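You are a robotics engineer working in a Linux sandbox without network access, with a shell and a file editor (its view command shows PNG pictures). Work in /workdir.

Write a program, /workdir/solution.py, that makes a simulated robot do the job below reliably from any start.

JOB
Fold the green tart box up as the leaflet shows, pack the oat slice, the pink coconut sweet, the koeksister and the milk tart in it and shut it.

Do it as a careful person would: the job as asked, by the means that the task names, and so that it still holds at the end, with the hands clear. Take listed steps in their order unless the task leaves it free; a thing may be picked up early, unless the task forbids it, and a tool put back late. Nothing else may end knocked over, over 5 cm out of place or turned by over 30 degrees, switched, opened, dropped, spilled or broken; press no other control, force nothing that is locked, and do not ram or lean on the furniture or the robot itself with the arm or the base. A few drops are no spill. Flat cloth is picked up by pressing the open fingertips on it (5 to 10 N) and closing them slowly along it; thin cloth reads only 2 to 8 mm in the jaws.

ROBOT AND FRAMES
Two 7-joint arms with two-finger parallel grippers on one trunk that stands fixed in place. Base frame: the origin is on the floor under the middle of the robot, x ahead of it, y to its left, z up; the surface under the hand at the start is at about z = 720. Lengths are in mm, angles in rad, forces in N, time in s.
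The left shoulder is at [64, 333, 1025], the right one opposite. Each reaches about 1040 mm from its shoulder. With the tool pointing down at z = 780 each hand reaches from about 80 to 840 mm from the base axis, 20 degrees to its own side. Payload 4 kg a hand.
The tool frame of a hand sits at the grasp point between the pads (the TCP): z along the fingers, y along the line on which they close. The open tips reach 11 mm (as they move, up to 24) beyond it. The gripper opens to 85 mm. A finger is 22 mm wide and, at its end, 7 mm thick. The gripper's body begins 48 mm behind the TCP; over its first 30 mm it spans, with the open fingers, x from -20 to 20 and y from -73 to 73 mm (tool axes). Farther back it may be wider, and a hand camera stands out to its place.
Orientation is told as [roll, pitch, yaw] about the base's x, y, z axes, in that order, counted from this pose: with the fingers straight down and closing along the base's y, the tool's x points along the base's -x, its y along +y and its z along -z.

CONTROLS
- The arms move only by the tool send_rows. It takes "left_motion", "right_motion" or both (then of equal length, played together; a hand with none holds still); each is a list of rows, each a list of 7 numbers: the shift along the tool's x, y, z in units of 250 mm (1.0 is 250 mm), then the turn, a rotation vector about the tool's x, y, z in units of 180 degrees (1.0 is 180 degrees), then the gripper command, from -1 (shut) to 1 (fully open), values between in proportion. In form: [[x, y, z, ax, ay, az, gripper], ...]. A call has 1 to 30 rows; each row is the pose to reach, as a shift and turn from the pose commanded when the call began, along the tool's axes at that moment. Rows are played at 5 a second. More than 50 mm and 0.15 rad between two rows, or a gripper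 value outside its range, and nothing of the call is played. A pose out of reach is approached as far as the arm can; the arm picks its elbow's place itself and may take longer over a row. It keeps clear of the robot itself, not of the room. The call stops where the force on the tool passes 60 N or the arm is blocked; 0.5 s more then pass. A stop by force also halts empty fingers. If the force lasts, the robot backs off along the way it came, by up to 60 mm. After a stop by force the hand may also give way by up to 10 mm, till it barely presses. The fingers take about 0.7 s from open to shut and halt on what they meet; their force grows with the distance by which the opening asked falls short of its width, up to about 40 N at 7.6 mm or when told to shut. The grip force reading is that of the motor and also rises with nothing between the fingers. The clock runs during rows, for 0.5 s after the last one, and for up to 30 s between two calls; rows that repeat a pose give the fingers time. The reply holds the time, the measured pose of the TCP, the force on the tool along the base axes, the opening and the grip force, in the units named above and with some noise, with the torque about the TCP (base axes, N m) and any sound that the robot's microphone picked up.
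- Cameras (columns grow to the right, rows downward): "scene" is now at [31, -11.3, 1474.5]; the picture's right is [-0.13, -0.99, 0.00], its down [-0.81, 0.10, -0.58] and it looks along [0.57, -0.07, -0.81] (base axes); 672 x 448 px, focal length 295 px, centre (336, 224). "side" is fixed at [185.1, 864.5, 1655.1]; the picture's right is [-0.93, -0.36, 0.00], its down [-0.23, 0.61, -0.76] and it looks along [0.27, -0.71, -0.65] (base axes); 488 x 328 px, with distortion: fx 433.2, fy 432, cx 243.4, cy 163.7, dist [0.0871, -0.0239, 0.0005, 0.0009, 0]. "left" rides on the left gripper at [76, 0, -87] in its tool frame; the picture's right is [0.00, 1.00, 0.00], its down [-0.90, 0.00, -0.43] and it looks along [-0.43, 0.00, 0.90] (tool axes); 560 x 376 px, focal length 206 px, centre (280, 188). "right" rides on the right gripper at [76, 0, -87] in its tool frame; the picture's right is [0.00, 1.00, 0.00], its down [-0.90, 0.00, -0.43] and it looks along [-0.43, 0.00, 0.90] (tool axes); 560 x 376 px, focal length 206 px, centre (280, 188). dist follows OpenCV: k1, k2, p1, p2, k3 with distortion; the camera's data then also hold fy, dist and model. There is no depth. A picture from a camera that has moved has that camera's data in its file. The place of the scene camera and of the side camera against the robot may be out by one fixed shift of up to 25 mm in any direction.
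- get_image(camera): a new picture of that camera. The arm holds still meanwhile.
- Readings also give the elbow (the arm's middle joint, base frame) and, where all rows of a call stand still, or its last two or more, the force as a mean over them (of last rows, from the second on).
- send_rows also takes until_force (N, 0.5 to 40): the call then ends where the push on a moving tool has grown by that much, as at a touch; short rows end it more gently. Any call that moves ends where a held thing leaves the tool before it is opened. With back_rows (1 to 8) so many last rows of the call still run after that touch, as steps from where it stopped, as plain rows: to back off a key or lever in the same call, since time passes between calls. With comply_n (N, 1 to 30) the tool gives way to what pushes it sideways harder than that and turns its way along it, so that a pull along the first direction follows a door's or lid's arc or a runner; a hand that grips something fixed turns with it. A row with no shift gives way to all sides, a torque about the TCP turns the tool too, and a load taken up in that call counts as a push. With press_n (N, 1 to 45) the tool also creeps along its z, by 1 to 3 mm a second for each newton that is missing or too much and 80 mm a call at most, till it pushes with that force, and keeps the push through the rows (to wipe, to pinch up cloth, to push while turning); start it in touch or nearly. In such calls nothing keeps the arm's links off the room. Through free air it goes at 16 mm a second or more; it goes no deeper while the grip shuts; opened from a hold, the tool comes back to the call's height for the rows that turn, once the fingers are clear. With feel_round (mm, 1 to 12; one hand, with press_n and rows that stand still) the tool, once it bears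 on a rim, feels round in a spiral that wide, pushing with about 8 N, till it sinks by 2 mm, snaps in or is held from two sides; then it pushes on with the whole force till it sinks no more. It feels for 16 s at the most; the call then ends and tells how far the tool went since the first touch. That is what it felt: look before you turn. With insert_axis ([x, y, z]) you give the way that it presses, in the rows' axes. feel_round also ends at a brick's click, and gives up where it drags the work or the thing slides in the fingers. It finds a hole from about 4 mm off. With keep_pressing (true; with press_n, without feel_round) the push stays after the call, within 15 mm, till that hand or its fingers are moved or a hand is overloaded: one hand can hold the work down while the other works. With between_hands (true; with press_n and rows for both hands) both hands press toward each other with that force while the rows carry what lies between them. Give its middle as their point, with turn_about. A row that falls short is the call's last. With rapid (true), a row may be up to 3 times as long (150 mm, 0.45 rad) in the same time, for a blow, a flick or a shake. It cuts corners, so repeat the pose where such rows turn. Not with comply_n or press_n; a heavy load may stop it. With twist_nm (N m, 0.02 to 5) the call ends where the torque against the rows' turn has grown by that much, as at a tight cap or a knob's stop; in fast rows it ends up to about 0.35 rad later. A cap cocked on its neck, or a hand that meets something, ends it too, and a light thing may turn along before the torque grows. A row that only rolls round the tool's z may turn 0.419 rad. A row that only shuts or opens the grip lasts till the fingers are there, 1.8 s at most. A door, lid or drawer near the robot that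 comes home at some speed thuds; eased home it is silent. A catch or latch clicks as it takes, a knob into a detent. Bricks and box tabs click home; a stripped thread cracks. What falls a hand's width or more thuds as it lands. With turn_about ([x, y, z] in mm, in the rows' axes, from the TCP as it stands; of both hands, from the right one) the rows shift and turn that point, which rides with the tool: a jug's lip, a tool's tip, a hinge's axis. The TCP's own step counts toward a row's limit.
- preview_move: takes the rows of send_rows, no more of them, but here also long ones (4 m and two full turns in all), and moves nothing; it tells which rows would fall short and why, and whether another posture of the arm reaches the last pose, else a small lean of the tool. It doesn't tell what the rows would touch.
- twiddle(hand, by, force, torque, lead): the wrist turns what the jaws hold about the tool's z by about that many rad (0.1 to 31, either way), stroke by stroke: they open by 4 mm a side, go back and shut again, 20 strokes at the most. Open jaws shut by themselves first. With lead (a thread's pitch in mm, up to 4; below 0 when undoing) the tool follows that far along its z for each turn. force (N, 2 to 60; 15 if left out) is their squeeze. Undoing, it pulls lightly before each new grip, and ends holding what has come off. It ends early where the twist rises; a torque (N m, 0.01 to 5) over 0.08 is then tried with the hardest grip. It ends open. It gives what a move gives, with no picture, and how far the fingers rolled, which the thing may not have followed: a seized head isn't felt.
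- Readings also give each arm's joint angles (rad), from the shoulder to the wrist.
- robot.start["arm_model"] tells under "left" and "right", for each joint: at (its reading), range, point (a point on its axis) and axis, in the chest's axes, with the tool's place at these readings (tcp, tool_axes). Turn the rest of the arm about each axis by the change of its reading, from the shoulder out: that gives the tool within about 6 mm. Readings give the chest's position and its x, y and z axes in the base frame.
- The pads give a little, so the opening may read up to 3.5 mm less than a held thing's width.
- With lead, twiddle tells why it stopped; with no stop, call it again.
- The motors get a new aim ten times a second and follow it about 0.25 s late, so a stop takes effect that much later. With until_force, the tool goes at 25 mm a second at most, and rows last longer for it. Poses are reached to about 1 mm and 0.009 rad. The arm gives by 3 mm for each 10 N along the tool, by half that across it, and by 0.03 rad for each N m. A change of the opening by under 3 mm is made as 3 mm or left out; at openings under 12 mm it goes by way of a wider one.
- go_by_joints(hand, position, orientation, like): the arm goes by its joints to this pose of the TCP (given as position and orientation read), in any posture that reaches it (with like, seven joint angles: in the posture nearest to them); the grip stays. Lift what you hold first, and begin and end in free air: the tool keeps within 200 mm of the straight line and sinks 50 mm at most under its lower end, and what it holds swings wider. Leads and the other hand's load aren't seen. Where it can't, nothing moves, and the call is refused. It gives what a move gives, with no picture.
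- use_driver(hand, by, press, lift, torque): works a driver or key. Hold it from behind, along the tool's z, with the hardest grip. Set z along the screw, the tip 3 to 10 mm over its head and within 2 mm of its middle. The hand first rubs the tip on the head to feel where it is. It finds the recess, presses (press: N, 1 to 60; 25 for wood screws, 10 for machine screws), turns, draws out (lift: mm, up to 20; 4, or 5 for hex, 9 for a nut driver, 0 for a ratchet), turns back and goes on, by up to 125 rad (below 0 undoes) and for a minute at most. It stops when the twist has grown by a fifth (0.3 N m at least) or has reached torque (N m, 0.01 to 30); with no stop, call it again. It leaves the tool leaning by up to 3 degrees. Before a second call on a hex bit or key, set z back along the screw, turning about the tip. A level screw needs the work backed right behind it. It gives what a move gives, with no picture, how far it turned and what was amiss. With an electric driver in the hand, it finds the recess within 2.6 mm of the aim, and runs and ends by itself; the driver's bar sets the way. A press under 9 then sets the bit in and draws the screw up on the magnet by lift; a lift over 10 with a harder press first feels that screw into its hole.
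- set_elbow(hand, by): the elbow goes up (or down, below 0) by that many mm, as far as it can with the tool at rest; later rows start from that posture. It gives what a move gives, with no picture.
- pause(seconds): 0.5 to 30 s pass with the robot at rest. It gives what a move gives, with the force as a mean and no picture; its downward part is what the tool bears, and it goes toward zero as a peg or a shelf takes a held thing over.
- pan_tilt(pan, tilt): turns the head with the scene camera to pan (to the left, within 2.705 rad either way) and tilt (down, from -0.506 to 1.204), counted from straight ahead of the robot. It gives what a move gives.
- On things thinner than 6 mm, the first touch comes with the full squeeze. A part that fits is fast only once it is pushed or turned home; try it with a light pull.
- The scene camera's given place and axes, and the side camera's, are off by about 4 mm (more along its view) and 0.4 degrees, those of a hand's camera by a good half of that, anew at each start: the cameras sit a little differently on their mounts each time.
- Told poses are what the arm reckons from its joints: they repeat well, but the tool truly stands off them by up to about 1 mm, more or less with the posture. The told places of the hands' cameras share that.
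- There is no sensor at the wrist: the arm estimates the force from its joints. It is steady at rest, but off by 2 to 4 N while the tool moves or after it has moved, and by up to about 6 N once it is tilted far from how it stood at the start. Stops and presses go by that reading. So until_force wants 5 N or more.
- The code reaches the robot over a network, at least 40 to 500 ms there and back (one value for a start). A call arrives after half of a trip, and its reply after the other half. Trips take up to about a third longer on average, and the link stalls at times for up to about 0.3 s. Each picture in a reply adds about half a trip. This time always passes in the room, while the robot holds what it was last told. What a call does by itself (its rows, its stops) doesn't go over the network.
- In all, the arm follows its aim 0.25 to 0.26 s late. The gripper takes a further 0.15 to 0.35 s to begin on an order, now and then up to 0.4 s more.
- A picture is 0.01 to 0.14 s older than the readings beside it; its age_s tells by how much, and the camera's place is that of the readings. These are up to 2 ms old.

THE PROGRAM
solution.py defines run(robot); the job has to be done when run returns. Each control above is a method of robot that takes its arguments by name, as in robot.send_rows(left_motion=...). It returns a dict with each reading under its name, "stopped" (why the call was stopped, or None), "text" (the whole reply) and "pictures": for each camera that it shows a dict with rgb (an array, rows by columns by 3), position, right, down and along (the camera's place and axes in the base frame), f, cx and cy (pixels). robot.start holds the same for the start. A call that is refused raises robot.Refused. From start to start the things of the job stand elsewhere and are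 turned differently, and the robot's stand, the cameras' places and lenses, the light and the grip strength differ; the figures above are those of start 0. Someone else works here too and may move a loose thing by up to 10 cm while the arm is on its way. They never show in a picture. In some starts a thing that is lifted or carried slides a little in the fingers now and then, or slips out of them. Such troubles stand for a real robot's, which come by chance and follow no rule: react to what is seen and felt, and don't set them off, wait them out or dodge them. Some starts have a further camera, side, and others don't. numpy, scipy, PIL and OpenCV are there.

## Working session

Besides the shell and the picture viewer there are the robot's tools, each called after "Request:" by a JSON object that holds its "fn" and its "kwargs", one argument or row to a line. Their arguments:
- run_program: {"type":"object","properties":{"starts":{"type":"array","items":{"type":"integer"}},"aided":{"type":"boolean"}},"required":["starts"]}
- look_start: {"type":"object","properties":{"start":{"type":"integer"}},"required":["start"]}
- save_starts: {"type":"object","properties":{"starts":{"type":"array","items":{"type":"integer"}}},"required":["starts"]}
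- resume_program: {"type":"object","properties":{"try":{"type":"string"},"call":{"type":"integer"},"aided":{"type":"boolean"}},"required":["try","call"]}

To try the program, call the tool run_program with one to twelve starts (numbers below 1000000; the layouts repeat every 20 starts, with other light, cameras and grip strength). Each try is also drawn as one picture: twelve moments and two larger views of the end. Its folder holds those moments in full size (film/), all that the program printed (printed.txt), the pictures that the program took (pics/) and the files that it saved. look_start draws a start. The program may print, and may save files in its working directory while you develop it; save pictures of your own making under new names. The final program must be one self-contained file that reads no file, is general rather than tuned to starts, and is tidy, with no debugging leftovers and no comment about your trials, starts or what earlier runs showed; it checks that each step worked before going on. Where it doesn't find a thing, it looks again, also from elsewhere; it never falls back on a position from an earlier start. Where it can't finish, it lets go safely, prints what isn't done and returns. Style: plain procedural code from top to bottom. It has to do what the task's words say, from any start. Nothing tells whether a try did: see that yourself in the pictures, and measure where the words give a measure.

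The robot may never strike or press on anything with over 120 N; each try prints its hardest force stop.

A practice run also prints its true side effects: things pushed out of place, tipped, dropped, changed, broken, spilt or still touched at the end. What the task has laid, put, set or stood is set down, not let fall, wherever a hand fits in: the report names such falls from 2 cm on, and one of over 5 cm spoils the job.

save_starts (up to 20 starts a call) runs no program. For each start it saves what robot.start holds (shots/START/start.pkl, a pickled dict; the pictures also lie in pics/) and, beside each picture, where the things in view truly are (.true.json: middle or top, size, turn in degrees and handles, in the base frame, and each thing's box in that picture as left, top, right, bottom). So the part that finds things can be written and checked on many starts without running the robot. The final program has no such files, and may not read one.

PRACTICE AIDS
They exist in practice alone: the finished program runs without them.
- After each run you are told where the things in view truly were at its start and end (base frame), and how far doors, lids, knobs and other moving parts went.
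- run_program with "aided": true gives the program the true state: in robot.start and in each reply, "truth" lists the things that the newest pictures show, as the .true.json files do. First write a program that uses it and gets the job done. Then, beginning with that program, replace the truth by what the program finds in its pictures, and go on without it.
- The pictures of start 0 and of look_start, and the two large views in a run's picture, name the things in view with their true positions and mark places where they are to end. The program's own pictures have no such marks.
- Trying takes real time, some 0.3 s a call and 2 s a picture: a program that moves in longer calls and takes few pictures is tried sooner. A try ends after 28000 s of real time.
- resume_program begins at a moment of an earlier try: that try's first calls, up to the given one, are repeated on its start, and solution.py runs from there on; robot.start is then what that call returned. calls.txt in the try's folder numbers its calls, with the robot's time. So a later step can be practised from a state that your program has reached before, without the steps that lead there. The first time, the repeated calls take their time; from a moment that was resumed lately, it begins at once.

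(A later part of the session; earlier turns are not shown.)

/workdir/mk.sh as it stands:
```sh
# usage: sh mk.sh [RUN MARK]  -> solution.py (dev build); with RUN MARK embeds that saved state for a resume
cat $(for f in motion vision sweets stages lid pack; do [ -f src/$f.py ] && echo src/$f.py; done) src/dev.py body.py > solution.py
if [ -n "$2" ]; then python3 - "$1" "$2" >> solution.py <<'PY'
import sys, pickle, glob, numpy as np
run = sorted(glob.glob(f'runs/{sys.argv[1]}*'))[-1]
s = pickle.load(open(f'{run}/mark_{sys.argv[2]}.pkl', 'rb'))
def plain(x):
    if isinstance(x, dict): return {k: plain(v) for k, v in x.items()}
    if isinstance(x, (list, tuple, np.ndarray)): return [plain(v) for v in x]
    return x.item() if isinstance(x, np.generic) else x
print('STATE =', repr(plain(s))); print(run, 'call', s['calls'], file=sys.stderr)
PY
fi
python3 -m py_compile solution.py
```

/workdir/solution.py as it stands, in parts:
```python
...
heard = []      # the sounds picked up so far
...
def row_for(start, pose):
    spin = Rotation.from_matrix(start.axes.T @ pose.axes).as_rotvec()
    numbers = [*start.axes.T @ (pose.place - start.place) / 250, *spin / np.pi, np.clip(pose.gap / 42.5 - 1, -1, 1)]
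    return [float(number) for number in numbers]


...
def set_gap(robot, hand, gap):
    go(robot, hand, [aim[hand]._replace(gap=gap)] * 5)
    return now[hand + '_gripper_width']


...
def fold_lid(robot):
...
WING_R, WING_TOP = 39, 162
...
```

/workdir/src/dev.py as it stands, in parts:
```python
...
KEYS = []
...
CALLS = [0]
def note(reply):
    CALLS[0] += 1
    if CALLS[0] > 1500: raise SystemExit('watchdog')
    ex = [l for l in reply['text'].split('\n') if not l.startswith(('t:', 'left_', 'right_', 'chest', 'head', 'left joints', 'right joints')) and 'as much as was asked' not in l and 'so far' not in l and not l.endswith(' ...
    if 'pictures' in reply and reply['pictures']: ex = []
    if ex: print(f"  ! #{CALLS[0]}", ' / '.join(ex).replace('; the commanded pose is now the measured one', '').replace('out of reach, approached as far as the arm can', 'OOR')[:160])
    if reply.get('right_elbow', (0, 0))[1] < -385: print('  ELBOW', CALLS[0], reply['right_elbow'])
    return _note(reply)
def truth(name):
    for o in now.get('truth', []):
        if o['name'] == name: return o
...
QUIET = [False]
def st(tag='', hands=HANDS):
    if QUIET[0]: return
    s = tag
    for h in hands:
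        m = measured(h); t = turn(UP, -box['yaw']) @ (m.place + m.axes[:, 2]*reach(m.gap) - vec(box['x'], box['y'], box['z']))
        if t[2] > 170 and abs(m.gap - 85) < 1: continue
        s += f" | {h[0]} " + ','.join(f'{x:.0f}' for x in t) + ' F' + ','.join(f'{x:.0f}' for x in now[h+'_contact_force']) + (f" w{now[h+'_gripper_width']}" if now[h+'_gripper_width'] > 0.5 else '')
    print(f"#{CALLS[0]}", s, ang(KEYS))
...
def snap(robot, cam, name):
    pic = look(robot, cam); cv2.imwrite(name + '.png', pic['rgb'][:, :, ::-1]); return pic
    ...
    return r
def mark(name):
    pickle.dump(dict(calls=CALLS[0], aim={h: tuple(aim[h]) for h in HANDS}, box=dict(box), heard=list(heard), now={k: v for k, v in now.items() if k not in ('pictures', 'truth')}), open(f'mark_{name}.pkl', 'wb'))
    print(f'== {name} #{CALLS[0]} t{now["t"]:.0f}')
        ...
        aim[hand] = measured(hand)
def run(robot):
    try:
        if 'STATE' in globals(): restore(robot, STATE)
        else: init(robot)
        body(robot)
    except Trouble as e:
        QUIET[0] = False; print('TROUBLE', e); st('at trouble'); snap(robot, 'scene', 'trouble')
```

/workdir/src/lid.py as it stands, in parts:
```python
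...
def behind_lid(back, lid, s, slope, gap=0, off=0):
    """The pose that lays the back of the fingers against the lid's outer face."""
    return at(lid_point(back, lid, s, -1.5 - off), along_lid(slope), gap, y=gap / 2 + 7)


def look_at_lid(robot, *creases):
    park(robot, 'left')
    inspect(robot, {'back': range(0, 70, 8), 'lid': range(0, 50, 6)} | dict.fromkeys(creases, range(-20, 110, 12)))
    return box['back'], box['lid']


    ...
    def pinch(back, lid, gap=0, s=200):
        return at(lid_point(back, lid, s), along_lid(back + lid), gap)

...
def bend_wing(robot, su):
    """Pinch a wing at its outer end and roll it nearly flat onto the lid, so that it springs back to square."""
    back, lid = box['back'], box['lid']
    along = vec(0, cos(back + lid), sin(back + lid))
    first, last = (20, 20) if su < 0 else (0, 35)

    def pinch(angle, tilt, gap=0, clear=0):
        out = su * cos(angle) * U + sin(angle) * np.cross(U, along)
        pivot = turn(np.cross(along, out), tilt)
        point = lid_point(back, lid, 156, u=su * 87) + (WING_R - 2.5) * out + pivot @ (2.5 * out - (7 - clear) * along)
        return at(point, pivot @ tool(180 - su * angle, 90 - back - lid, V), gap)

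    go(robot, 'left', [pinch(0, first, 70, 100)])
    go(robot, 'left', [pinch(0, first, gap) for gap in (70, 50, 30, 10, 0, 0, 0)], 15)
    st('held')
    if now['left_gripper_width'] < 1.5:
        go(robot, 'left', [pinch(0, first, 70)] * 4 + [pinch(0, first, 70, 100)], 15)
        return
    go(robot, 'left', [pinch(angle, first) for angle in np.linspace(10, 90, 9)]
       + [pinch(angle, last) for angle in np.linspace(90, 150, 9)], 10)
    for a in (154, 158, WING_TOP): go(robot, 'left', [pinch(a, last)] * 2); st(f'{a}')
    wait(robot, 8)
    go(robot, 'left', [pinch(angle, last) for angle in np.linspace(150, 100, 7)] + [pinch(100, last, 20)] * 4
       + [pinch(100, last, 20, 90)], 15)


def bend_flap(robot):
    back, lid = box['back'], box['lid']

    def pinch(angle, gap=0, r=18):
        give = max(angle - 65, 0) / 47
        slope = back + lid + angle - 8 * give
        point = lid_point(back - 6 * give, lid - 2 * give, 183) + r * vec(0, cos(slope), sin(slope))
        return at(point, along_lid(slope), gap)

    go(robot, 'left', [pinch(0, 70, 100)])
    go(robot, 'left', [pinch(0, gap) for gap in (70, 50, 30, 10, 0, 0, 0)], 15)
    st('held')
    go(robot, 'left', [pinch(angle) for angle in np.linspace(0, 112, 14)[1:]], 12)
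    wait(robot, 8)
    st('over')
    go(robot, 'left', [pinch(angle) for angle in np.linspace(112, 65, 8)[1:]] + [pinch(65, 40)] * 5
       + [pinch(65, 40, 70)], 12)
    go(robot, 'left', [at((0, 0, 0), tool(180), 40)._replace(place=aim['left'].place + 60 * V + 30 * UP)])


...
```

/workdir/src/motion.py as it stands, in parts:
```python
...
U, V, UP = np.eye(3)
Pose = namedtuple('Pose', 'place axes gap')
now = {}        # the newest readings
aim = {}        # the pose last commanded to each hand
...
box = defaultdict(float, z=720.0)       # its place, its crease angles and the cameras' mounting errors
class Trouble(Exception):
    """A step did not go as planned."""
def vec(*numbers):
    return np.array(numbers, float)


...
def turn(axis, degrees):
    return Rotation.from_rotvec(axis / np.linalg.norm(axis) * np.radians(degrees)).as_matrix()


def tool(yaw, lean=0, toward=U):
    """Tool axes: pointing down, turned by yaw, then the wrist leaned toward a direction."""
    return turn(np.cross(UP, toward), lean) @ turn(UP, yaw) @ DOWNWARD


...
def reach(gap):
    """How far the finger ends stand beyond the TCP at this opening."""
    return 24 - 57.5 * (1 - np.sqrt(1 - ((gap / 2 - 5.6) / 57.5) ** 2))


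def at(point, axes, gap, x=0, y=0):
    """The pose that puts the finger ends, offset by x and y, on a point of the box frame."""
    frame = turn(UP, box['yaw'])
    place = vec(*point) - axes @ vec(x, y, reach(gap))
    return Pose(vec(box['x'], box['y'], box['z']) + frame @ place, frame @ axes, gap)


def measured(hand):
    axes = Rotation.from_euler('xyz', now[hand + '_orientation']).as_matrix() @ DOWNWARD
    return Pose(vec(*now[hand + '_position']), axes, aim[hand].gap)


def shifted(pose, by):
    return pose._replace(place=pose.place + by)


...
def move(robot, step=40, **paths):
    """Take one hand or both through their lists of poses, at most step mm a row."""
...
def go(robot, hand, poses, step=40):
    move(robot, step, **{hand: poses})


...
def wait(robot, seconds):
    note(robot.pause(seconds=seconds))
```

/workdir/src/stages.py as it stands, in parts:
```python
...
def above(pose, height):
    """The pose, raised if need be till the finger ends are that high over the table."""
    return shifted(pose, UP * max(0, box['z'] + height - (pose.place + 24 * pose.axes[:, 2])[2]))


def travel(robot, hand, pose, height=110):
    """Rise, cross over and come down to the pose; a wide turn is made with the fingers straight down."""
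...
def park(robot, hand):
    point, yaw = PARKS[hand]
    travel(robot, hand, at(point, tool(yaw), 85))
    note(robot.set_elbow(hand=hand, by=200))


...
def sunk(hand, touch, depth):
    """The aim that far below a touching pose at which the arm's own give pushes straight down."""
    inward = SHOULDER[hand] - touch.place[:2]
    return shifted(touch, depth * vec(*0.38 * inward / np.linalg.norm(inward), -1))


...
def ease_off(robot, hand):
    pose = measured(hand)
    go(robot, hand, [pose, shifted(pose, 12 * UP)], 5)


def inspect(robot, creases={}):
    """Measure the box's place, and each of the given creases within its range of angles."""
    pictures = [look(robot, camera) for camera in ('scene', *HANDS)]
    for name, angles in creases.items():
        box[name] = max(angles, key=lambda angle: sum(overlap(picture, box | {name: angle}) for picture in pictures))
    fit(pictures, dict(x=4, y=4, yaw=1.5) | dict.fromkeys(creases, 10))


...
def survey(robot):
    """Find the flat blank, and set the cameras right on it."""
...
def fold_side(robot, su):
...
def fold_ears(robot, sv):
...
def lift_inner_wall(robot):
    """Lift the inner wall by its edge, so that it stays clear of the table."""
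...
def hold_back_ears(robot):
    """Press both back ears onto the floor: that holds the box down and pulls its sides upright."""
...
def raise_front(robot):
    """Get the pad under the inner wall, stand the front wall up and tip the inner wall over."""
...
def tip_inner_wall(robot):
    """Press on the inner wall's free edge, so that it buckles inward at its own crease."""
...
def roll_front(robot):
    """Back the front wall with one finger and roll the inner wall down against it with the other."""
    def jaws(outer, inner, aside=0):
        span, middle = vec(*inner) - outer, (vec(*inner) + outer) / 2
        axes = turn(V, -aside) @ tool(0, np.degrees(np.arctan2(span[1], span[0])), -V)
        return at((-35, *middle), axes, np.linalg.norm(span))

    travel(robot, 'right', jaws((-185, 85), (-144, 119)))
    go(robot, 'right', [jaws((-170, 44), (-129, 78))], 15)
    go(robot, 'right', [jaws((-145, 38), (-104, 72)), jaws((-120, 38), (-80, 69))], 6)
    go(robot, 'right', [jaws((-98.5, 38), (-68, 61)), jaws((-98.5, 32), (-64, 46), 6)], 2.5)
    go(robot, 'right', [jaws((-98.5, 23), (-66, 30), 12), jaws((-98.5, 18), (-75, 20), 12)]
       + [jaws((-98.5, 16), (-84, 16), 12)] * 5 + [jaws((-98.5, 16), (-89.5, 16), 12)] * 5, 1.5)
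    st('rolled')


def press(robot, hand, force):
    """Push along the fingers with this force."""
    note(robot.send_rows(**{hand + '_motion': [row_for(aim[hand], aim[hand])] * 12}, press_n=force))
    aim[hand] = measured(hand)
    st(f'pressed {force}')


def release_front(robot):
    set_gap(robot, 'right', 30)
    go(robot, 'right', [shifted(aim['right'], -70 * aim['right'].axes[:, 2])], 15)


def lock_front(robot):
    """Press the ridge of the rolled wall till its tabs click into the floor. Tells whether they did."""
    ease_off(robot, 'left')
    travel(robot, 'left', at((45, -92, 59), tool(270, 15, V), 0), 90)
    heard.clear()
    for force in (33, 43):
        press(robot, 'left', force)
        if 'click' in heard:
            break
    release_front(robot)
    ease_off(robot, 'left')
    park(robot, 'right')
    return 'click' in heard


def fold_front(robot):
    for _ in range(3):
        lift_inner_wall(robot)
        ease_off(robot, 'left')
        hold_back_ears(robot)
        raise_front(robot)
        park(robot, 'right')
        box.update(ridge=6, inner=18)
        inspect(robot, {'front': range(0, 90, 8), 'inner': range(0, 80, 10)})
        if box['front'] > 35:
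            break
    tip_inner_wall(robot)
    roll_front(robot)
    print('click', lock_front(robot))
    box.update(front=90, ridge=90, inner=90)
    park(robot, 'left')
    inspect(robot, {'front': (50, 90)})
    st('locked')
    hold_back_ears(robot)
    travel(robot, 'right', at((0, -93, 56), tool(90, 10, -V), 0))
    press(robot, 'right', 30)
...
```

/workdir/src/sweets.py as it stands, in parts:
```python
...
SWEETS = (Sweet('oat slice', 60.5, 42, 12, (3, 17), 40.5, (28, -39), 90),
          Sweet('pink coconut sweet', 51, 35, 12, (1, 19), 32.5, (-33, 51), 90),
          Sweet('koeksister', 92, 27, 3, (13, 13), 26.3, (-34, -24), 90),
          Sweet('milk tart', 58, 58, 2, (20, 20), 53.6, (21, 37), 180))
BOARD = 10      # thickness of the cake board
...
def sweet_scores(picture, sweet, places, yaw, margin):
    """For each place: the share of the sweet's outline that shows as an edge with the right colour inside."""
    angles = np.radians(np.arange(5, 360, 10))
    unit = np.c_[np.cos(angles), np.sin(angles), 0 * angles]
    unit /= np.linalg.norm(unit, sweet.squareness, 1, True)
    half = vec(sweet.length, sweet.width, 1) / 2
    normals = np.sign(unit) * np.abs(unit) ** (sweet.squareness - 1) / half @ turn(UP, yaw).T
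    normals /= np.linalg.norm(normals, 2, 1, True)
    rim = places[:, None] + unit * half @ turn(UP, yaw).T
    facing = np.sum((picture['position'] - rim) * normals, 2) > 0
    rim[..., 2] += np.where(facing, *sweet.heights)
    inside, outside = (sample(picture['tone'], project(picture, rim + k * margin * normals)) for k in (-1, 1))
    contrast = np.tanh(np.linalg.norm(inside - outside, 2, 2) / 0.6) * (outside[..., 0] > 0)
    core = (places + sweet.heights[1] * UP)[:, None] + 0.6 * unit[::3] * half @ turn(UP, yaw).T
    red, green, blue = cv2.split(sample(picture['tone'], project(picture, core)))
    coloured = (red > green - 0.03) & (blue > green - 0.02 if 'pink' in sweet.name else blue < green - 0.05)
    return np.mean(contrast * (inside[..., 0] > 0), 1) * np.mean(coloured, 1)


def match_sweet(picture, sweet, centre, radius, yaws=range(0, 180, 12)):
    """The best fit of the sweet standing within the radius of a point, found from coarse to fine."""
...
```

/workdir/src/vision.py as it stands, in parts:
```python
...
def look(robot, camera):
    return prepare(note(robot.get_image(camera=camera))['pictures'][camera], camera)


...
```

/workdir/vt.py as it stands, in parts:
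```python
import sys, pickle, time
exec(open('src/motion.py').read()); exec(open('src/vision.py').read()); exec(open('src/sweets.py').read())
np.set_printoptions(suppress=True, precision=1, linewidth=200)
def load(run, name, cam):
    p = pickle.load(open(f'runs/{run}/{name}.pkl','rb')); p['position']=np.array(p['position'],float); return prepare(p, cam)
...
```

View /workdir/v/m.png

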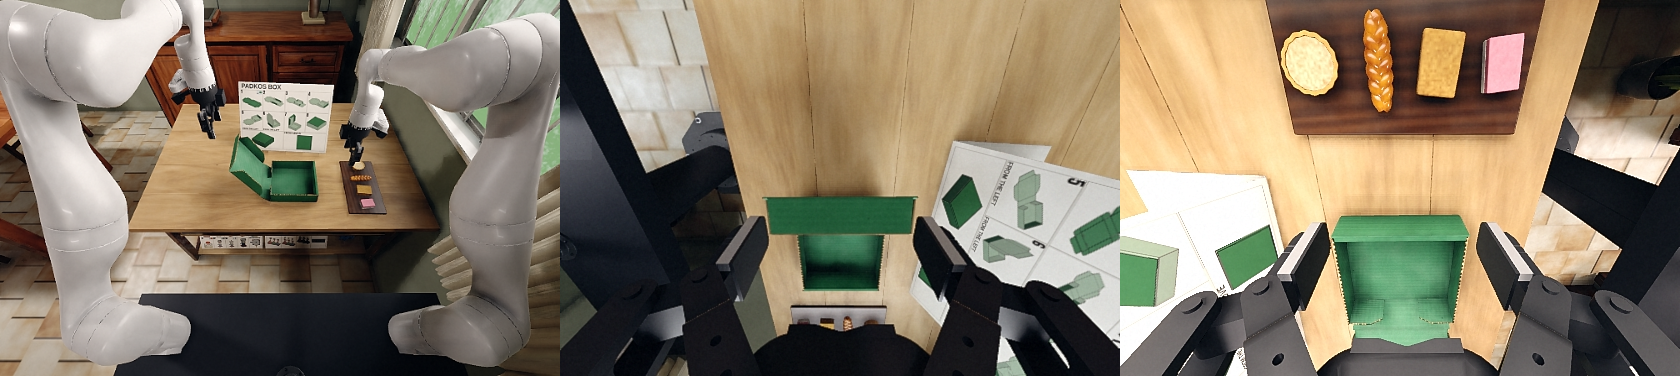

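```bash
cd /workdir; cat > t5.py <<'E'
from vt import *
for run in ('051_start0','051_start6','051_start13','051_start18'):
  for sw in SWEETS:
    out=f'{run[4:]:8} {sw.name[:4]}'
    for k in (1,2):
        p=load(run,sw.name[:3]+str(k),'right'); o=[o for o in p['truth'] if o['name']==sw.name][0]; c=vec(*o['centre'])
        out+=' |'
        for lev in (720,730,740):
            s=match_sweet(p,sw,vec(c[0]+3,c[1]-4,lev),16); out+=f' {s.score:.2f}({s.place[0]-c[0]:.0f},{s.place[1]-c[1]:.0f})'
    print(out)
E
time python3 t5.py
```

```text
start0   oat  | 0.94(2,8) 0.95(-0,2) 0.74(-3,-5) | 0.71(4,12) 0.87(0,1) 0.61(-7,-10)
start0   pink | 0.94(1,7) 0.99(-0,2) 0.79(-1,-4) | 0.72(1,13) 0.84(-0,2) 0.64(-3,-1)
start0   koek | 0.81(0,5) 0.92(0,3) 0.77(-2,-4) | 0.87(-1,4) 0.86(-0,0) 0.67(-4,-20)
start0   milk | 0.91(-0,8) 0.98(-0,2) 0.61(1,-2) | 0.90(0,7) 0.86(0,2) 0.59(5,-12)
start6   oat  | 0.81(-2,6) 0.97(-3,-1) 0.79(-3,-6) | 0.59(-5,13) 0.84(-2,1) 0.59(-5,-10)
start6   pink | 0.83(-4,5) 0.99(-3,-1) 0.89(-2,-6) | 0.61(-6,10) 0.93(-3,-0) 0.64(-0,-6)
start6   koek | 0.78(-3,0) 0.85(-3,-2) 0.80(-2,-6) | 0.82(-4,1) 0.90(-2,-3) 0.71(-3,-11)
start6   milk | 0.64(-3,3) 0.98(-3,-0) 0.69(-3,-7) | 0.77(-3,6) 0.90(-3,-2) 0.70(-2,-14)
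start13  oat  | 0.89(2,7) 0.93(1,0) 0.74(0,-6) | 0.71(2,12) 0.87(-0,1) 0.57(-3,-11)
start13  pink | 0.90(0,7) 0.99(1,1) 0.78(1,-5) | 0.87(-1,13) 0.99(0,1) 0.75(-9,-5)
start13  koek | 0.77(0,2) 0.89(0,0) 0.75(1,-6) | 0.82(-1,2) 0.87(-0,-0) 0.69(0,-10)
start13  milk | 0.84(1,5) 0.99(1,-1) 0.66(-1,-4) | 0.85(-0,6) 0.96(1,0) 0.65(2,-13)
start18  oat  | 0.87(3,4) 0.93(2,-2) 0.76(-0,-8) | 0.65(3,9) 0.83(1,-2) 0.61(2,-7)
start18  pink | 0.83(1,2) 0.99(1,-2) 0.91(1,-6) | 0.69(6,-6) 0.92(0,-2) 0.66(3,-7)
start18  koek | 0.77(2,0) 0.88(2,-1) 0.76(1,-7) | 0.82(1,-1) 0.83(1,-2) 0.64(0,-13)
start18  milk | 0.65(1,3) 0.98(1,-2) 0.78(1,-7) | 0.79(1,3) 0.89(1,-2) 0.62(4,-12)
real	0m2.747s
user	0m2.019s
sys	0m0.120s
```

```bash
cd /workdir; python3 - <<'E'
s=open('src/sweets.py').read()
s=s.replace("""    coloured = (red > green - 0.03) & (blue > green - 0.02 if 'pink' in sweet.name else blue < green - 0.05)
""","""    tinted = blue > green - 0.02 if 'pink' in sweet.name else (blue < green - 0.05) | (green > np.log(255))
    coloured = tinted & (red > green - 0.03)
""")
s+='''

def sight(picture, sweet, centre, radius, levels):
    """The sweet near a point, standing at one of these heights; None unless it fits well, and best of all four."""
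    best = max((match_sweet(picture, sweet, vec(*centre[:2], box['z'] + level), radius) for level in levels),
               key=lambda sighting: sighting.score)
    rivals = [match_sweet(picture, other, best.place, 12).score for other in SWEETS if other != sweet]
    return best if best.score > max(0.5, *rivals) else None
'''
open('src/sweets.py','w').write(s)
s=open('src/lid.py').read()
s=s.replace("(WING_R - 2.5) * out","36.5 * out")
s=s.replace("""       + [pinch(angle, last) for angle in np.linspace(90, 150, 9)], 10)
    for a in (154, 158, WING_TOP): go(robot, 'left', [pinch(a, last)] * 2); st(f'{a}')
    wait(robot, 8)
""","""       + [pinch(angle, last) for angle in np.linspace(90, 158, 11)], 10)
    wait(robot, 8)
    st('wing')
""")
s=s.replace("""    bend_flap(robot)
    look_at_lid""","""    bend_flap(robot)
    box['flap'] = 65
    look_at_lid""")
open('src/lid.py','w').write(s)
s=open('src/motion.py').read()
s=s.replace('''def at(point, axes, gap, x=0, y=0):
    """The pose that puts the finger ends, offset by x and y, on a point of the box frame."""
    frame = turn(UP, box['yaw'])
    place = vec(*point) - axes @ vec(x, y, reach(gap))
    return Pose(vec(box['x'], box['y'], box['z']) + frame @ place, frame @ axes, gap)
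''','''def in_room(point):
    """A point of the box frame (U along the front wall, V toward the back, from the floor's middle) in the base frame."""
    return vec(box['x'], box['y'], box['z']) + turn(UP, box['yaw']) @ point


def in_box(place):
    return turn(UP, -box['yaw']) @ (place - in_room((0, 0, 0)))


def at(point, axes, gap, x=0, y=0):
    """The pose that puts the finger ends, offset by x and y, on a point of the box frame."""
    return Pose(in_room(point - axes @ vec(x, y, reach(gap))), turn(UP, box['yaw']) @ axes, gap)
''')
open('src/motion.py','w').write(s)
E
cat > src/pack.py <<'E'


# ---------------------------------------------------------------- packing

FLOOR = 3           # thickness of the card
NUDGE = 3.1         # the smallest change of the opening that the jaws follow
GRASP = 4           # height of the finger ends over a sweet's underside


def over(place, height, yaw, gap):
    """The pose with the fingers straight down and their ends that high over a point of the room."""
    return Pose(place + (height + reach(gap)) * UP, tool(yaw), gap)


def inside(place, margin=0):
    return np.all(np.abs(in_box(place)[:2]) < 90 - margin)


def find_sweet(robot, sweet):
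    """Search the table beside the box, the box itself and then farther round."""
    for x, y, yaw in ((590, -330, 90), (box['x'], box['y'] - 30, 90), (470, -260, 60), (690, -260, 140)):
        vantage = vec(x, y, box['z'])
        travel(robot, 'right', over(vantage, 170, yaw, 85))
        sighting = sight(look(robot, 'right'), sweet, vantage, 190, [BOARD])
        print('  far', sweet.name, sighting)
        if sighting:
            return sighting
    raise Trouble(f'the {sweet.name} is not to be seen')


def pick_sweet(robot, sweet, sighting, grip):
    """Close in on the sweet, looking again on the way, and shut the jaws gently. Tells whether it was still there."""
    opening = grip + 6 * NUDGE

    def hand(height, gap=opening):
        return over(sighting.place, height, sighting.yaw if sweet.length > sweet.width else sweet.yaw, gap)

    levels = [FLOOR] if inside(sighting.place) else [BOARD, 0]
    travel(robot, 'right', hand(70), 80)
    for radius, height in ((24, 32), (8, GRASP)):
        sighting = sight(look(robot, 'right'), sweet, sighting.place, radius, levels)
        print('  near', sighting, (truth(sweet.name) or {}).get('centre'))
        if not sighting:
            return False
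        levels = [sighting.place[2] - box['z']]
        go(robot, 'right', [hand(height + 20), hand(height)], 10)
    go(robot, 'right', [hand(GRASP, grip + k * NUDGE) for k in (4, 3, 2, 1, 0) for _ in range(4)])
    print('  grip', now['right_gripper_width'], now['right_finger_force'])
    go(robot, 'right', [hand(GRASP + 15, grip)], 5)
    return True


def place_sweet(robot, sweet):
    """Carry the sweet over its place, see how it sits in the jaws and set it down. Tells whether they had it."""
    grip, clear = aim['right'].gap, 66
    go(robot, 'right', [above(aim['right'], clear), at((*sweet.spot, clear), tool(sweet.yaw), grip)], 20)
    spot = in_room((*sweet.spot, 0))
    held = sight(look(robot, 'right'), sweet, spot, 16, [clear - GRASP])
    print('  held', held, (truth(sweet.name) or {}).get('centre'))
    if not held:
        return False
    u, v = sweet.spot - (in_box(held.place)[:2] - sweet.spot)
    go(robot, 'right', [at((u, v, height), tool(sweet.yaw), grip) for height in (clear - 10, FLOOR + GRASP)], 8)
    go(robot, 'right', [at((u, v, FLOOR + GRASP), tool(sweet.yaw), grip + 3 * NUDGE)] * 6)
    go(robot, 'right', [shifted(aim['right'], 75 * UP)], 15)
    return True


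def in_place(picture, sweet):
    sighting = sight(picture, sweet, in_room((*sweet.spot, 0)), 12, [FLOOR])
    print('  placed', sweet.name, sighting)
    return sighting and inside(sighting.place, 25)


def pack_sweet(robot, sweet):
    grip = sweet.grip
    for _ in range(6):
        if not pick_sweet(robot, sweet, find_sweet(robot, sweet), grip):
            continue
        if not place_sweet(robot, sweet):
            grip = max(grip - 0.7, sweet.grip - 2.1)
        if in_place(look(robot, 'right'), sweet):
            return
    raise Trouble(f'the {sweet.name} could not be put in its place')


def pack(robot):
    for sweet in SWEETS:
        pack_sweet(robot, sweet)
    park(robot, 'right')
    inspect(robot)


# ---------------------------------------------------------------- leaflet step 8: shutting the lid

def front_tip(v, height, lean):
    """The pose of the shut right fingers with their inner edge at this point of the box's middle plane."""
    return at((0, v, height), tool(90, lean, -V), 0, x=-11)


def lower_lid(robot):
    """Stand the back wall up and push the lid over till its wings are between the sides. Tells whether they went in."""
    back, lid = box['back'], box['lid']
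    slope = back + lid - 35
    travel(robot, 'right', front_tip(-115, 35, 30), 100)
    go(robot, 'right', [front_tip(-98.5, 35, 30)], 4)
    go(robot, 'left', [behind_lid(back, lid, 290, 70, off=30), behind_lid(back, lid, 170, slope, off=50),
                       behind_lid(back, lid, 40, slope, off=14)], 25)
    st('behind')
    go(robot, 'left', [behind_lid(back + (90 - back) * k, lid, 40, slope + (55 - slope) * k)
                       for k in np.linspace(0, 1, 8)], 4)
    st('upright')
    go(robot, 'left', [behind_lid(93, 25, 44, 58), behind_lid(93, 35, 47, 60)], 3)
    st('35')
    go(robot, 'left', [behind_lid(93, 45, 50, 62), behind_lid(93, 58, 52, 66)], 2)
    st('58')
    print('lag', np.linalg.norm(measured('left').place - aim['left'].place))
    return np.linalg.norm(measured('left').place - aim['left'].place) < 6


def tuck_flap(robot):
    """Hold the lid low, with one finger on it and one behind the back wall, and steer the flap in."""
    go(robot, 'left', [behind_lid(93, 58, 52, 66, gap) for gap in range(10, 70, 10)]
       + [behind_lid(92, 66, 52, 62, 60)] + [behind_lid(91, 72, 52, 60, gap) for gap in (60, 56, 52, 52, 52)], 2)
    st('backed')
    go(robot, 'right', [front_tip(-125, 45, 30), front_tip(-135, 95, 20), front_tip(-105, 94, 15)], 8)
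    go(robot, 'right', [front_tip(-90, 90, 12), front_tip(-76, 84, 10)], 2)
    st('tucked')
    move(robot, 2, right=[front_tip(-79, 59, 10)], left=[behind_lid(91, 81, 52, 60, 50)])
    st('entered')
    go(robot, 'right', [front_tip(-100, 62, 10), front_tip(-105, 105, 10), front_tip(-55, 105, 0)], 6)
    st('caught')
    go(robot, 'right', [front_tip(-55, 75, 0), front_tip(-58, 55, 0)], 3)
    wait(robot, 10)
    st('down')
    move(robot, 10, right=[front_tip(-58, 62, 0), front_tip(-90, 130, 10)],
         left=[behind_lid(91, 81, 52, 60, 65), behind_lid(91, 30, 90, 70, 65, 50)])


def shut_lid(robot):
    look_at_lid(robot)
    if lower_lid(robot):
        mark('lowered')
        tuck_flap(robot)
    park(robot, 'left')
    park(robot, 'right')
    box.update(back=88, lid=90, flap=88)
    inspect(robot, {'back': range(60, 95, 7), 'lid': range(50, 98, 7)})
E
cat > body.py <<'E'
def body(robot):
    KEYS[:] = 'bw l llw rlw lf ls rs'.split()
    pack(robot); mark('packed')
    shut_lid(robot); wait(robot, 10); st('end')
E
sh mk.sh 060_start6 lid
```

```text
runs/060_start6 call 258
```

Request:
{"fn": "resume_program", "kwargs": {
  "try": "060_start6",
  "call": 258,
  "aided": true
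}}

```text
start 6: the program ran to its end; ended at 969 s after 100 calls; force stops 0; side effects: none; picture: runs/061_start6/film.png
truly, at the start (base frame, mm): green tart box middle [600.0, -29.0, 721.0], turned 0.0 degrees; oat slice middle [556.0, -327.0, 739.0], turned -96.0 degrees; green tart box inside top [600.0, -27.0, 723.0], turned 0.0 degrees; pink coconut sweet middle [490.0, -325.0, 740.0], turned -84.0 degrees; koeksister middle [620.0, -328.0, 740.0], turned -87.0 degrees; milk tart middle [690.0, -330.0, 740.0], turned -91.0 degrees; green tart box left back ear middle [483.0, 93.0, 721.0], turned to 0.0 degrees (shut 90.0, open 0.0); green tart box left side middle [483.0, -29.0, 721.0], turned to 0.0 degrees (shut 90.0, open 0.0); cake board middle [592.0, -328.0, 725.0], turned -91.0 degrees; green tart box left lid wing middle [493.0, 214.0, 721.0], turned to 0.0 degrees (shut 90.0, open 0.0); green tart box left front ear middle [483.0, -151.0, 721.0], turned to -0.0 degrees (shut 90.0, open 0.0); green tart box back wall middle [600.0, 94.0, 721.0], turned to -0.0 degrees (shut 90.0, open 0.0); green tart box lid middle [600.0, 211.0, 721.0], turned to 0.0 degrees (shut 90.0, open 0.0); green tart box front wall middle [600.0, -151.0, 721.0], turned to -0.0 degrees (shut 90.0, open 0.0); green tart box inner wall middle [600.0, -208.0, 721.0], turned to 0.0 degrees (shut 90.0, open 0.0); right curtain middle [257.0, -535.0, 1430.0], slid to 480.9 (shut 0.0, open 566.0)
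truly, at the end (base frame, mm): green tart box middle [602.0, -37.0, 721.0], turned -1.0 degrees; green tart box inside top [602.0, -35.0, 723.0], turned -1.0 degrees; pink coconut sweet middle [571.0, 16.0, 733.0], turned -92.0 degrees; milk tart middle [624.0, 1.0, 733.0], turned -93.0 degrees; green tart box wall top middle [600.0, -130.0, 773.0], turned to 90.2 degrees (shut 90.0, open 0.0); green tart box front wall middle [600.0, -134.0, 747.0], turned to 89.4 degrees (shut 90.0, open 0.0); green tart box lid flap middle [600.0, -122.0, 752.0], turned to 87.4 degrees (shut 90.0, open 0.0); green tart box inner wall middle [600.0, -127.0, 747.0], turned to 89.0 degrees (shut 90.0, open 0.0); cake board middle [592.0, -328.0, 725.0], turned -91.0 degrees; green tart box lid middle [602.0, -30.0, 773.0], turned to 92.2 degrees (shut 90.0, open 0.0); green tart box right lid wing middle [689.0, -35.0, 753.0], turned to 89.1 degrees (shut 90.0, open 0.0); green tart box left lid wing middle [515.0, -31.0, 753.0], turned to 90.7 degrees (shut 90.0, open 0.0); green tart box right side middle [693.0, -39.0, 747.0], turned to 89.9 degrees (shut 90.0, open 0.0); green tart box left side middle [511.0, -35.0, 747.0], turned to 91.2 degrees (shut 90.0, open 0.0); green tart box back wall middle [604.0, 61.0, 747.0], turned to 87.5 degrees (shut 90.0, open 0.0); green tart box right back ear middle [667.0, 55.0, 747.0], turned to 89.5 degrees (shut 90.0, open 0.0)
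truly, parts that move: green tart box left back ear turns from 90 (shut) to 0 (open) degrees: 0 at the start, 0 to 90 on the way, 89.5 at the end; green tart box left side turns from 90 (shut) to 0 (open) degrees: 0 at the start, 0 to 91.7 on the way, 91.2 at the end; green tart box left lid wing turns from 90 (shut) to 0 (open) degrees: 0 at the start, -0.2 to 152.8 on the way, 90.7 at the end; green tart box left front ear turns from 90 (shut) to 0 (open) degrees: -0 at the start, -0 to 90 on the way, 89.6 at the end; green tart box back wall turns from 90 (shut) to 0 (open) degrees: -0 at the start, -0.2 to 90.5 on the way, 87.5 at the end; green tart box lid turns from 90 (shut) to 0 (open) degrees: 0 at the start, 0 to 92.2 on the way, 92.2 at the end; green tart box front wall turns from 90 (shut) to 0 (open) degrees: -0 at the start, -0 to 90.5 on the way, 89.4 at the end; green tart box inner wall turns from 90 (shut) to 0 (open) degrees: 0 at the start, 0 to 109.2 on the way, 89 at the end
64(0.9810677766799927), place=array([571.9,  20.5, 723. ]), yaw=np.float64(88.0))
  far koeksister Sighting(score=np.float64(0.9550340175628662), place=array([ 619.8, -330.2,  730. ]), yaw=np.float64(92.0))
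  near Sighting(score=np.float64(0.9405859708786011), place=array([ 620. , -329.5,  730. ]), yaw=np.float64(93.0)) [620.0, -328.0, 740.0]
  near Sighting(score=np.float64(0.8989092707633972), place=array([ 620.2, -330.8,  730. ]), yaw=np.float64(93.0)) [620.0, -328.0, 740.0]
  ! #299 stopped in row 20 (right hand): the held thing left the tool
  grip 26.7 1.1
  held Sighting(score=np.float64(0.8685949444770813), place=array([570.1, -55. , 782. ]), yaw=np.float64(88.0)) [569.0, -51.0, 791.0]
  placed koeksister Sighting(score=np.float64(0.9222128391265869), place=array([568.6, -52. , 723. ]), yaw=np.float64(89.0))
  far milk tart Sighting(score=np.float64(0.9907225370407104), place=array([ 689.2, -332.8,  730. ]), yaw=90)
  near Sighting(score=np.float64(0.9959409236907959), place=array([ 690.5, -330. ,  730. ]), yaw=90) [690.0, -330.0, 740.0]
  near Sighting(score=np.float64(0.9838730692863464), place=array([ 690.8, -329.8,  730. ]), yaw=90) [690.0, -330.0, 740.0]
  grip 54.0 0.2
  held Sighting(score=np.float64(0.9036471247673035), place=array([625.2,   4. , 782. ]), yaw=90) [625.0, 6.0, 792.0]
  placed milk tart Sighting(score=np.float64(0.9486782550811768), place=array([625.7,   7. , 723. ]), yaw=90)
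#328 seen 603.8,-31.1,-1.0 (603,-30,-1)
== packed #328 t871
#333 seen 603.9,-31.1,-1.0 (603,-30,-1) bw 42(nan) l 15(16)
#337 behind | l -0,171,54 F3,0,-2 | r -0,-109,29 F2,-2,0 bw=42 l=16 lf=65 llw=91 rlw=90
#339 upright | l -0,94,88 F2,1,-2 | r 0,-108,30 F2,-2,1 bw=86 l=22 lf=65 llw=91 rlw=90
#340 35 | l -0,72,87 F1,1,-1 | r 0,-109,30 F2,-4,1 bw=90 l=37 llw=91 rlw=90 rs=90
#341 58 | l 0,56,77 F2,-0,-3 | r -0,-108,30 F2,-4,1 bw=90 l=60 lf=65 llw=91 rlw=90
lag 0.795310584264832
== lowered #341 t903
#343 backed | l -0,74,54 F1,-2,-1 w51.6 | r -0,-108,30 F2,-2,1 bw=90 l=74 lf=65 llw=91 rlw=90
#345 tucked | l 0,77,53 F0,3,-2 w51.9 | r 1,-90,82 F1,-6,2 bw=86 l=79 lf=103 llw=91 rlw=90
#346 entered | l 1,77,47 F-1,5,1 w50.4 | r 0,-93,57 F1,-5,0 bw=87 l=86 lf=105 llw=91 rlw=89
#347 caught | l 0,72,46 F2,1,1 w50.1 | r 0,-66,105 F1,0,0 bw=87 l=86 lf=91 llw=91 rlw=89
#349 down | l -0,72,45 F1,-1,-2 w49.2 | r -0,-69,55 F2,2,2 bw=88 l=92 lf=87 llw=91 rlw=89
#357 seen 602.3,-37.3,-1.5 (602,-37,-1) bw 86(88) l 91(92)
#358 end bw=88 l=92 lf=87 llw=91 ls=91 rlw=89 rs=90
```

View /workdir/runs/061_start6/film.png

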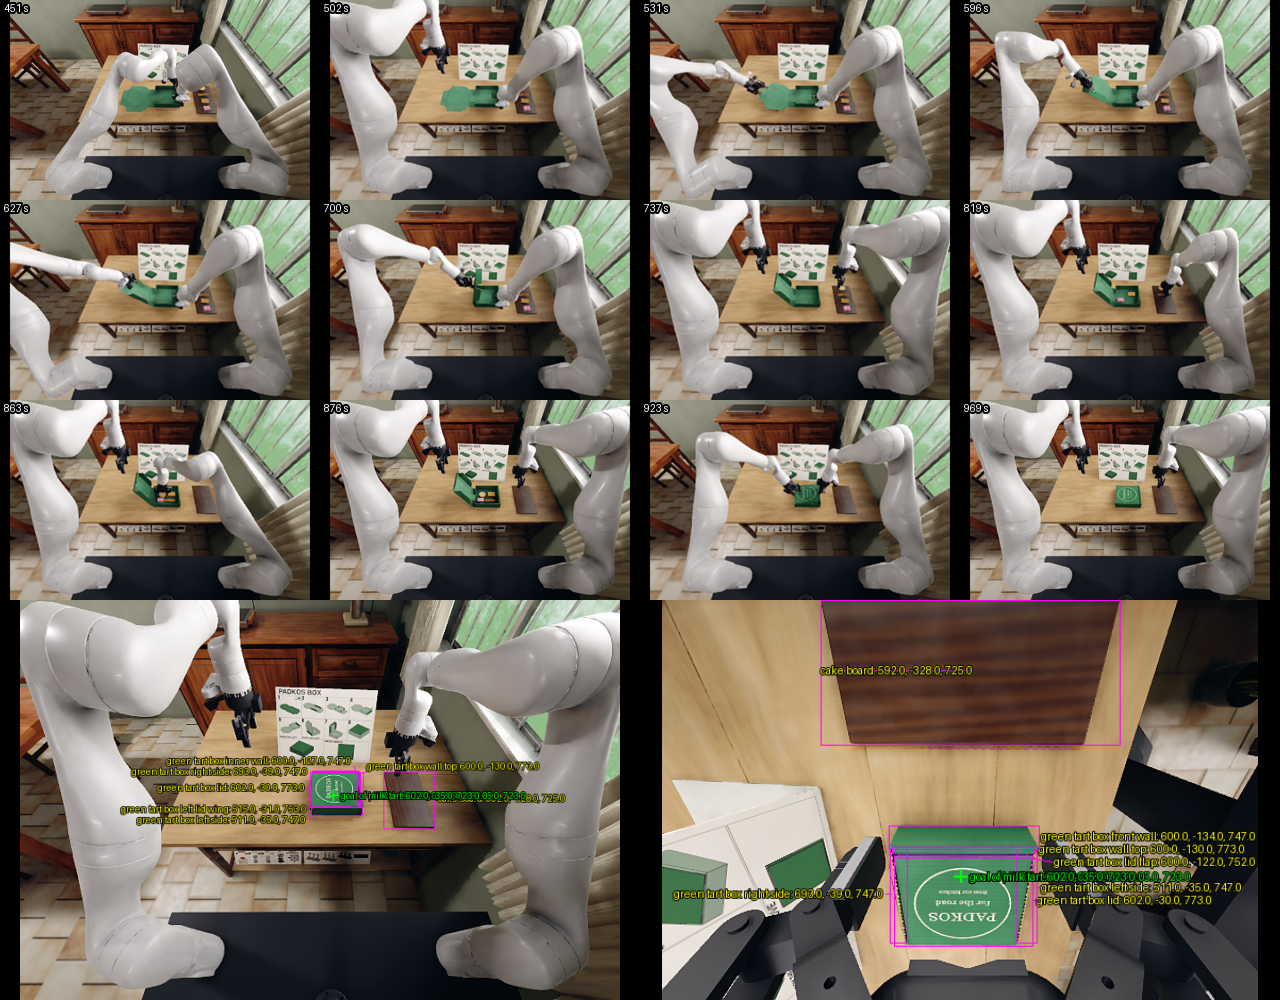

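```bash
cd /workdir; head -20 runs/061_start6/printed.txt | cut -c1-170
cp -r src src_061
```

```text
  far oat slice Sighting(score=np.float64(0.9922780990600586), place=array([ 555.8, -328.2,  730. ]), yaw=np.float64(84.0))
  near Sighting(score=np.float64(0.994512677192688), place=array([ 556. , -328.5,  730. ]), yaw=np.float64(83.0)) [556.0, -327.0, 739.0]
  near Sighting(score=np.float64(0.9914382100105286), place=array([ 555.8, -328.8,  730. ]), yaw=np.float64(82.0)) [556.0, -327.0, 739.0]
  grip 42.0 4.1
  held Sighting(score=np.float64(0.9531575441360474), place=array([631.8, -70.1, 782. ]), yaw=np.float64(90.0)) [632.0, -68.0, 791.0]
  placed oat slice Sighting(score=np.float64(0.9535105228424072), place=array([631.3, -69.6, 723. ]), yaw=np.float64(88.0))
  far pink coconut sweet Sighting(score=np.float64(0.9972396492958069), place=array([ 489.8, -326.2,  730. ]), yaw=np.float64(95.0))
  near Sighting(score=np.float64(0.9991089701652527), place=array([ 490.5, -327. ,  730. ]), yaw=np.float64(95.0)) [490.0, -325.0, 740.0]
  near Sighting(score=np.float64(0.9988076090812683), place=array([ 490.2, -326.8,  730. ]), yaw=np.float64(96.0)) [490.0, -325.0, 740.0]
  grip 33.9 3.2
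  held Sighting(score=np.float64(0.914031445980072), place=array([571.9,  20.5, 782. ]), yaw=np.float64(91.0)) [571.0, 22.0, 791.0]
  placed pink coconut sweet Sighting(score=np.float64(0.9810677766799927), place=array([571.9,  20.5, 723. ]), yaw=np.float64(88.0))
  far koeksister Sighting(score=np.float64(0.9550340175628662), place=array([ 619.8, -330.2,  730. ]), yaw=np.float64(92.0))
  near Sighting(score=np.float64(0.9405859708786011), place=array([ 620. , -329.5,  730. ]), yaw=np.float64(93.0)) [620.0, -328.0, 740.0]
  near Sighting(score=np.float64(0.8989092707633972), place=array([ 620.2, -330.8,  730. ]), yaw=np.float64(93.0)) [620.0, -328.0, 740.0]
  ! #299 stopped in row 20 (right hand): the held thing left the tool
  grip 26.7 1.1
  held Sighting(score=np.float64(0.8685949444770813), place=array([570.1, -55. , 782. ]), yaw=np.float64(88.0)) [569.0, -51.0, 791.0]
  placed koeksister Sighting(score=np.float64(0.9222128391265869), place=array([568.6, -52. , 723. ]), yaw=np.float64(89.0))
  far milk tart Sighting(score=np.float64(0.9907225370407104), place=array([ 689.2, -332.8,  730. ]), yaw=90)
```

```bash
cd /workdir; python3 - <<'E'
s=open('src/stages.py').read()
a=s.index('def press(robot')
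s=s[:a]+'''def release_front(robot):
    set_gap(robot, 'right', 30)
    go(robot, 'right', [shifted(aim['right'], -70 * aim['right'].axes[:, 2])], 15)


def press_hard(robot, hand, touch, force):
    """Push straight down from a touching pose with more force than a sunk aim can give."""
    go(robot, hand, [touch], 4)
    way = touch.axes.T @ (sunk(hand, touch, 1).place - touch.place)
    rows = {hand + '_motion': [row_for(touch, touch)] * 25}
    note(robot.send_rows(**rows, press_n=force, insert_axis=list(way / np.linalg.norm(way))))
    aim[hand] = measured(hand)


def lock_front(robot):
    """Press the ridge of the rolled wall till its tabs click into the floor. Tells whether they did."""
    grip, touch = aim['right'], at((45, -91, 57), tool(270, 15, V), 0)
    heard.clear()
    ease_off(robot, 'left')
    travel(robot, 'left', shifted(touch, 10 * UP), 90)
    st('over')
    mark('over')
    for force, gap in ((0, 8), (36, 11), (44, 8)):
        if force:
            press_hard(robot, 'left', touch, force)
            st(f'hard {force}')
            aim['right'] = measured('right')
        move(robot, 3, left=[touch, sunk('left', touch, 32)], right=[grip._replace(gap=gap), sunk('right', grip._replace(gap=gap), 9)])
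        st('pressed')
        wait(robot, 5)
        st('waited')
        if 'click' in heard:
            go(robot, 'right', [measured('right')])
            set_gap(robot, 'right', 24)
            wait(robot, 2)
            st('seated')
            break
    ease_off(robot, 'left')
    return 'click' in heard


def fold_front(robot):
    for _ in range(3):
        lift_inner_wall(robot)
        ease_off(robot, 'left')
        hold_back_ears(robot)
        raise_front(robot)
        park(robot, 'right')
        box.update(ridge=6, inner=18)
        inspect(robot, {'front': range(0, 90, 8), 'inner': range(0, 80, 10)})
        if box['front'] > 35:
            break
    tip_inner_wall(robot)
    roll_front(robot)
    if not lock_front(robot):
        raise Trouble('the tabs of the front wall do not click in')
    release_front(robot)
    box.update(front=90, ridge=90, inner=90)
    park(robot, 'left')
    park(robot, 'right')
    inspect(robot, {'front': (50, 90)})
'''
s=s.replace("[jaws((-98.5, 16), (-89.5, 16), 12)] * 5, 1.5)","[jaws((-98.5, 16), (-90, 16), 12)] * 5, 1.5)")
open('src/stages.py','w').write(s)
s=open('src/pack.py').read()
s=s.replace("print('  far', sweet.name, sighting)","seen('far', sweet, sighting)").replace("print('  near', sighting, (truth(sweet.name) or {}).get('centre'))","seen('near', sweet, sighting)").replace("print('  held', held, (truth(sweet.name) or {}).get('centre'))","seen('held', sweet, held)").replace("print('  placed', sweet.name, sighting)","seen('placed', sweet, sighting)")
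s=s.replace("    print('  grip', now['right_gripper_width'], now['right_finger_force'])\n","    st('grip')\n").replace("    print('lag', np.linalg.norm(measured('left').place - aim['left'].place))\n","")
open('src/pack.py','w').write(s)
s=open('src/dev.py').read()
s=s.replace("def mark(name):","""def seen(tag, sweet, s):
    o = truth(sweet.name)
    print(f'#{CALLS[0]} {tag} {sweet.name[:4]}', f'{s.score:.2f} {s.place} {s.yaw:.0f}' if s else None, o['centre'] if o else '')
def mark(name):""")
s=s.replace("""        QUIET[0] = False; print('TROUBLE', e); st('at trouble'); snap(robot, 'scene', 'trouble')""","""        QUIET[0] = False; print('TROUBLE', e); st('at trouble'); snap(robot, 'scene', 'trouble')
    finally:
        sys.stdout = OUT; open('log.txt', 'w').write(LOG.getvalue())
        print(*[l[:150] for l in LOG.getvalue().split('\\n') if l.startswith(SHOW)], sep='\\n')""")
s=s.replace("def run(robot):\n    try:","import io, sys\nLOG = io.StringIO(); SHOW = ('TROUBLE', 'SUM')\ndef run(robot):\n    OUT = sys.stdout; sys.stdout = LOG\n    try:")
open('src/dev.py','w').write(s)
E
cat > body.py <<'E'
def body(robot):
    survey(robot); mark('surveyed')
    KEYS[:] = 'ls rs'.split()
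    fold_side(robot, 1); fold_side(robot, -1); mark('sides')
    fold_ears(robot, 1); fold_ears(robot, -1); mark('ears')
    KEYS[:] = 'fw wt iw ls rs'.split()
    fold_front(robot); mark('front')
    KEYS[:] = 'bw l llw rlw lf'.split()
    fold_lid(robot); mark('lid')
    KEYS[:] = 'bw l llw rlw lf ls rs'.split()
    pack(robot); mark('packed')
    shut_lid(robot); wait(robot, 10); st('end'); print('SUM done', round(box['back']), round(box['lid']))
E
sh mk.sh; grep -n "fold_side\|fold_ears" runs/052_start6/solution.py | tail -5
```

```text
483:def fold_side(robot, su):
521:def fold_ears(robot, sv):
658:    for su in (1, -1): fold_side(robot, su)
660:    for sv in (1, -1): fold_ears(robot, sv)
```

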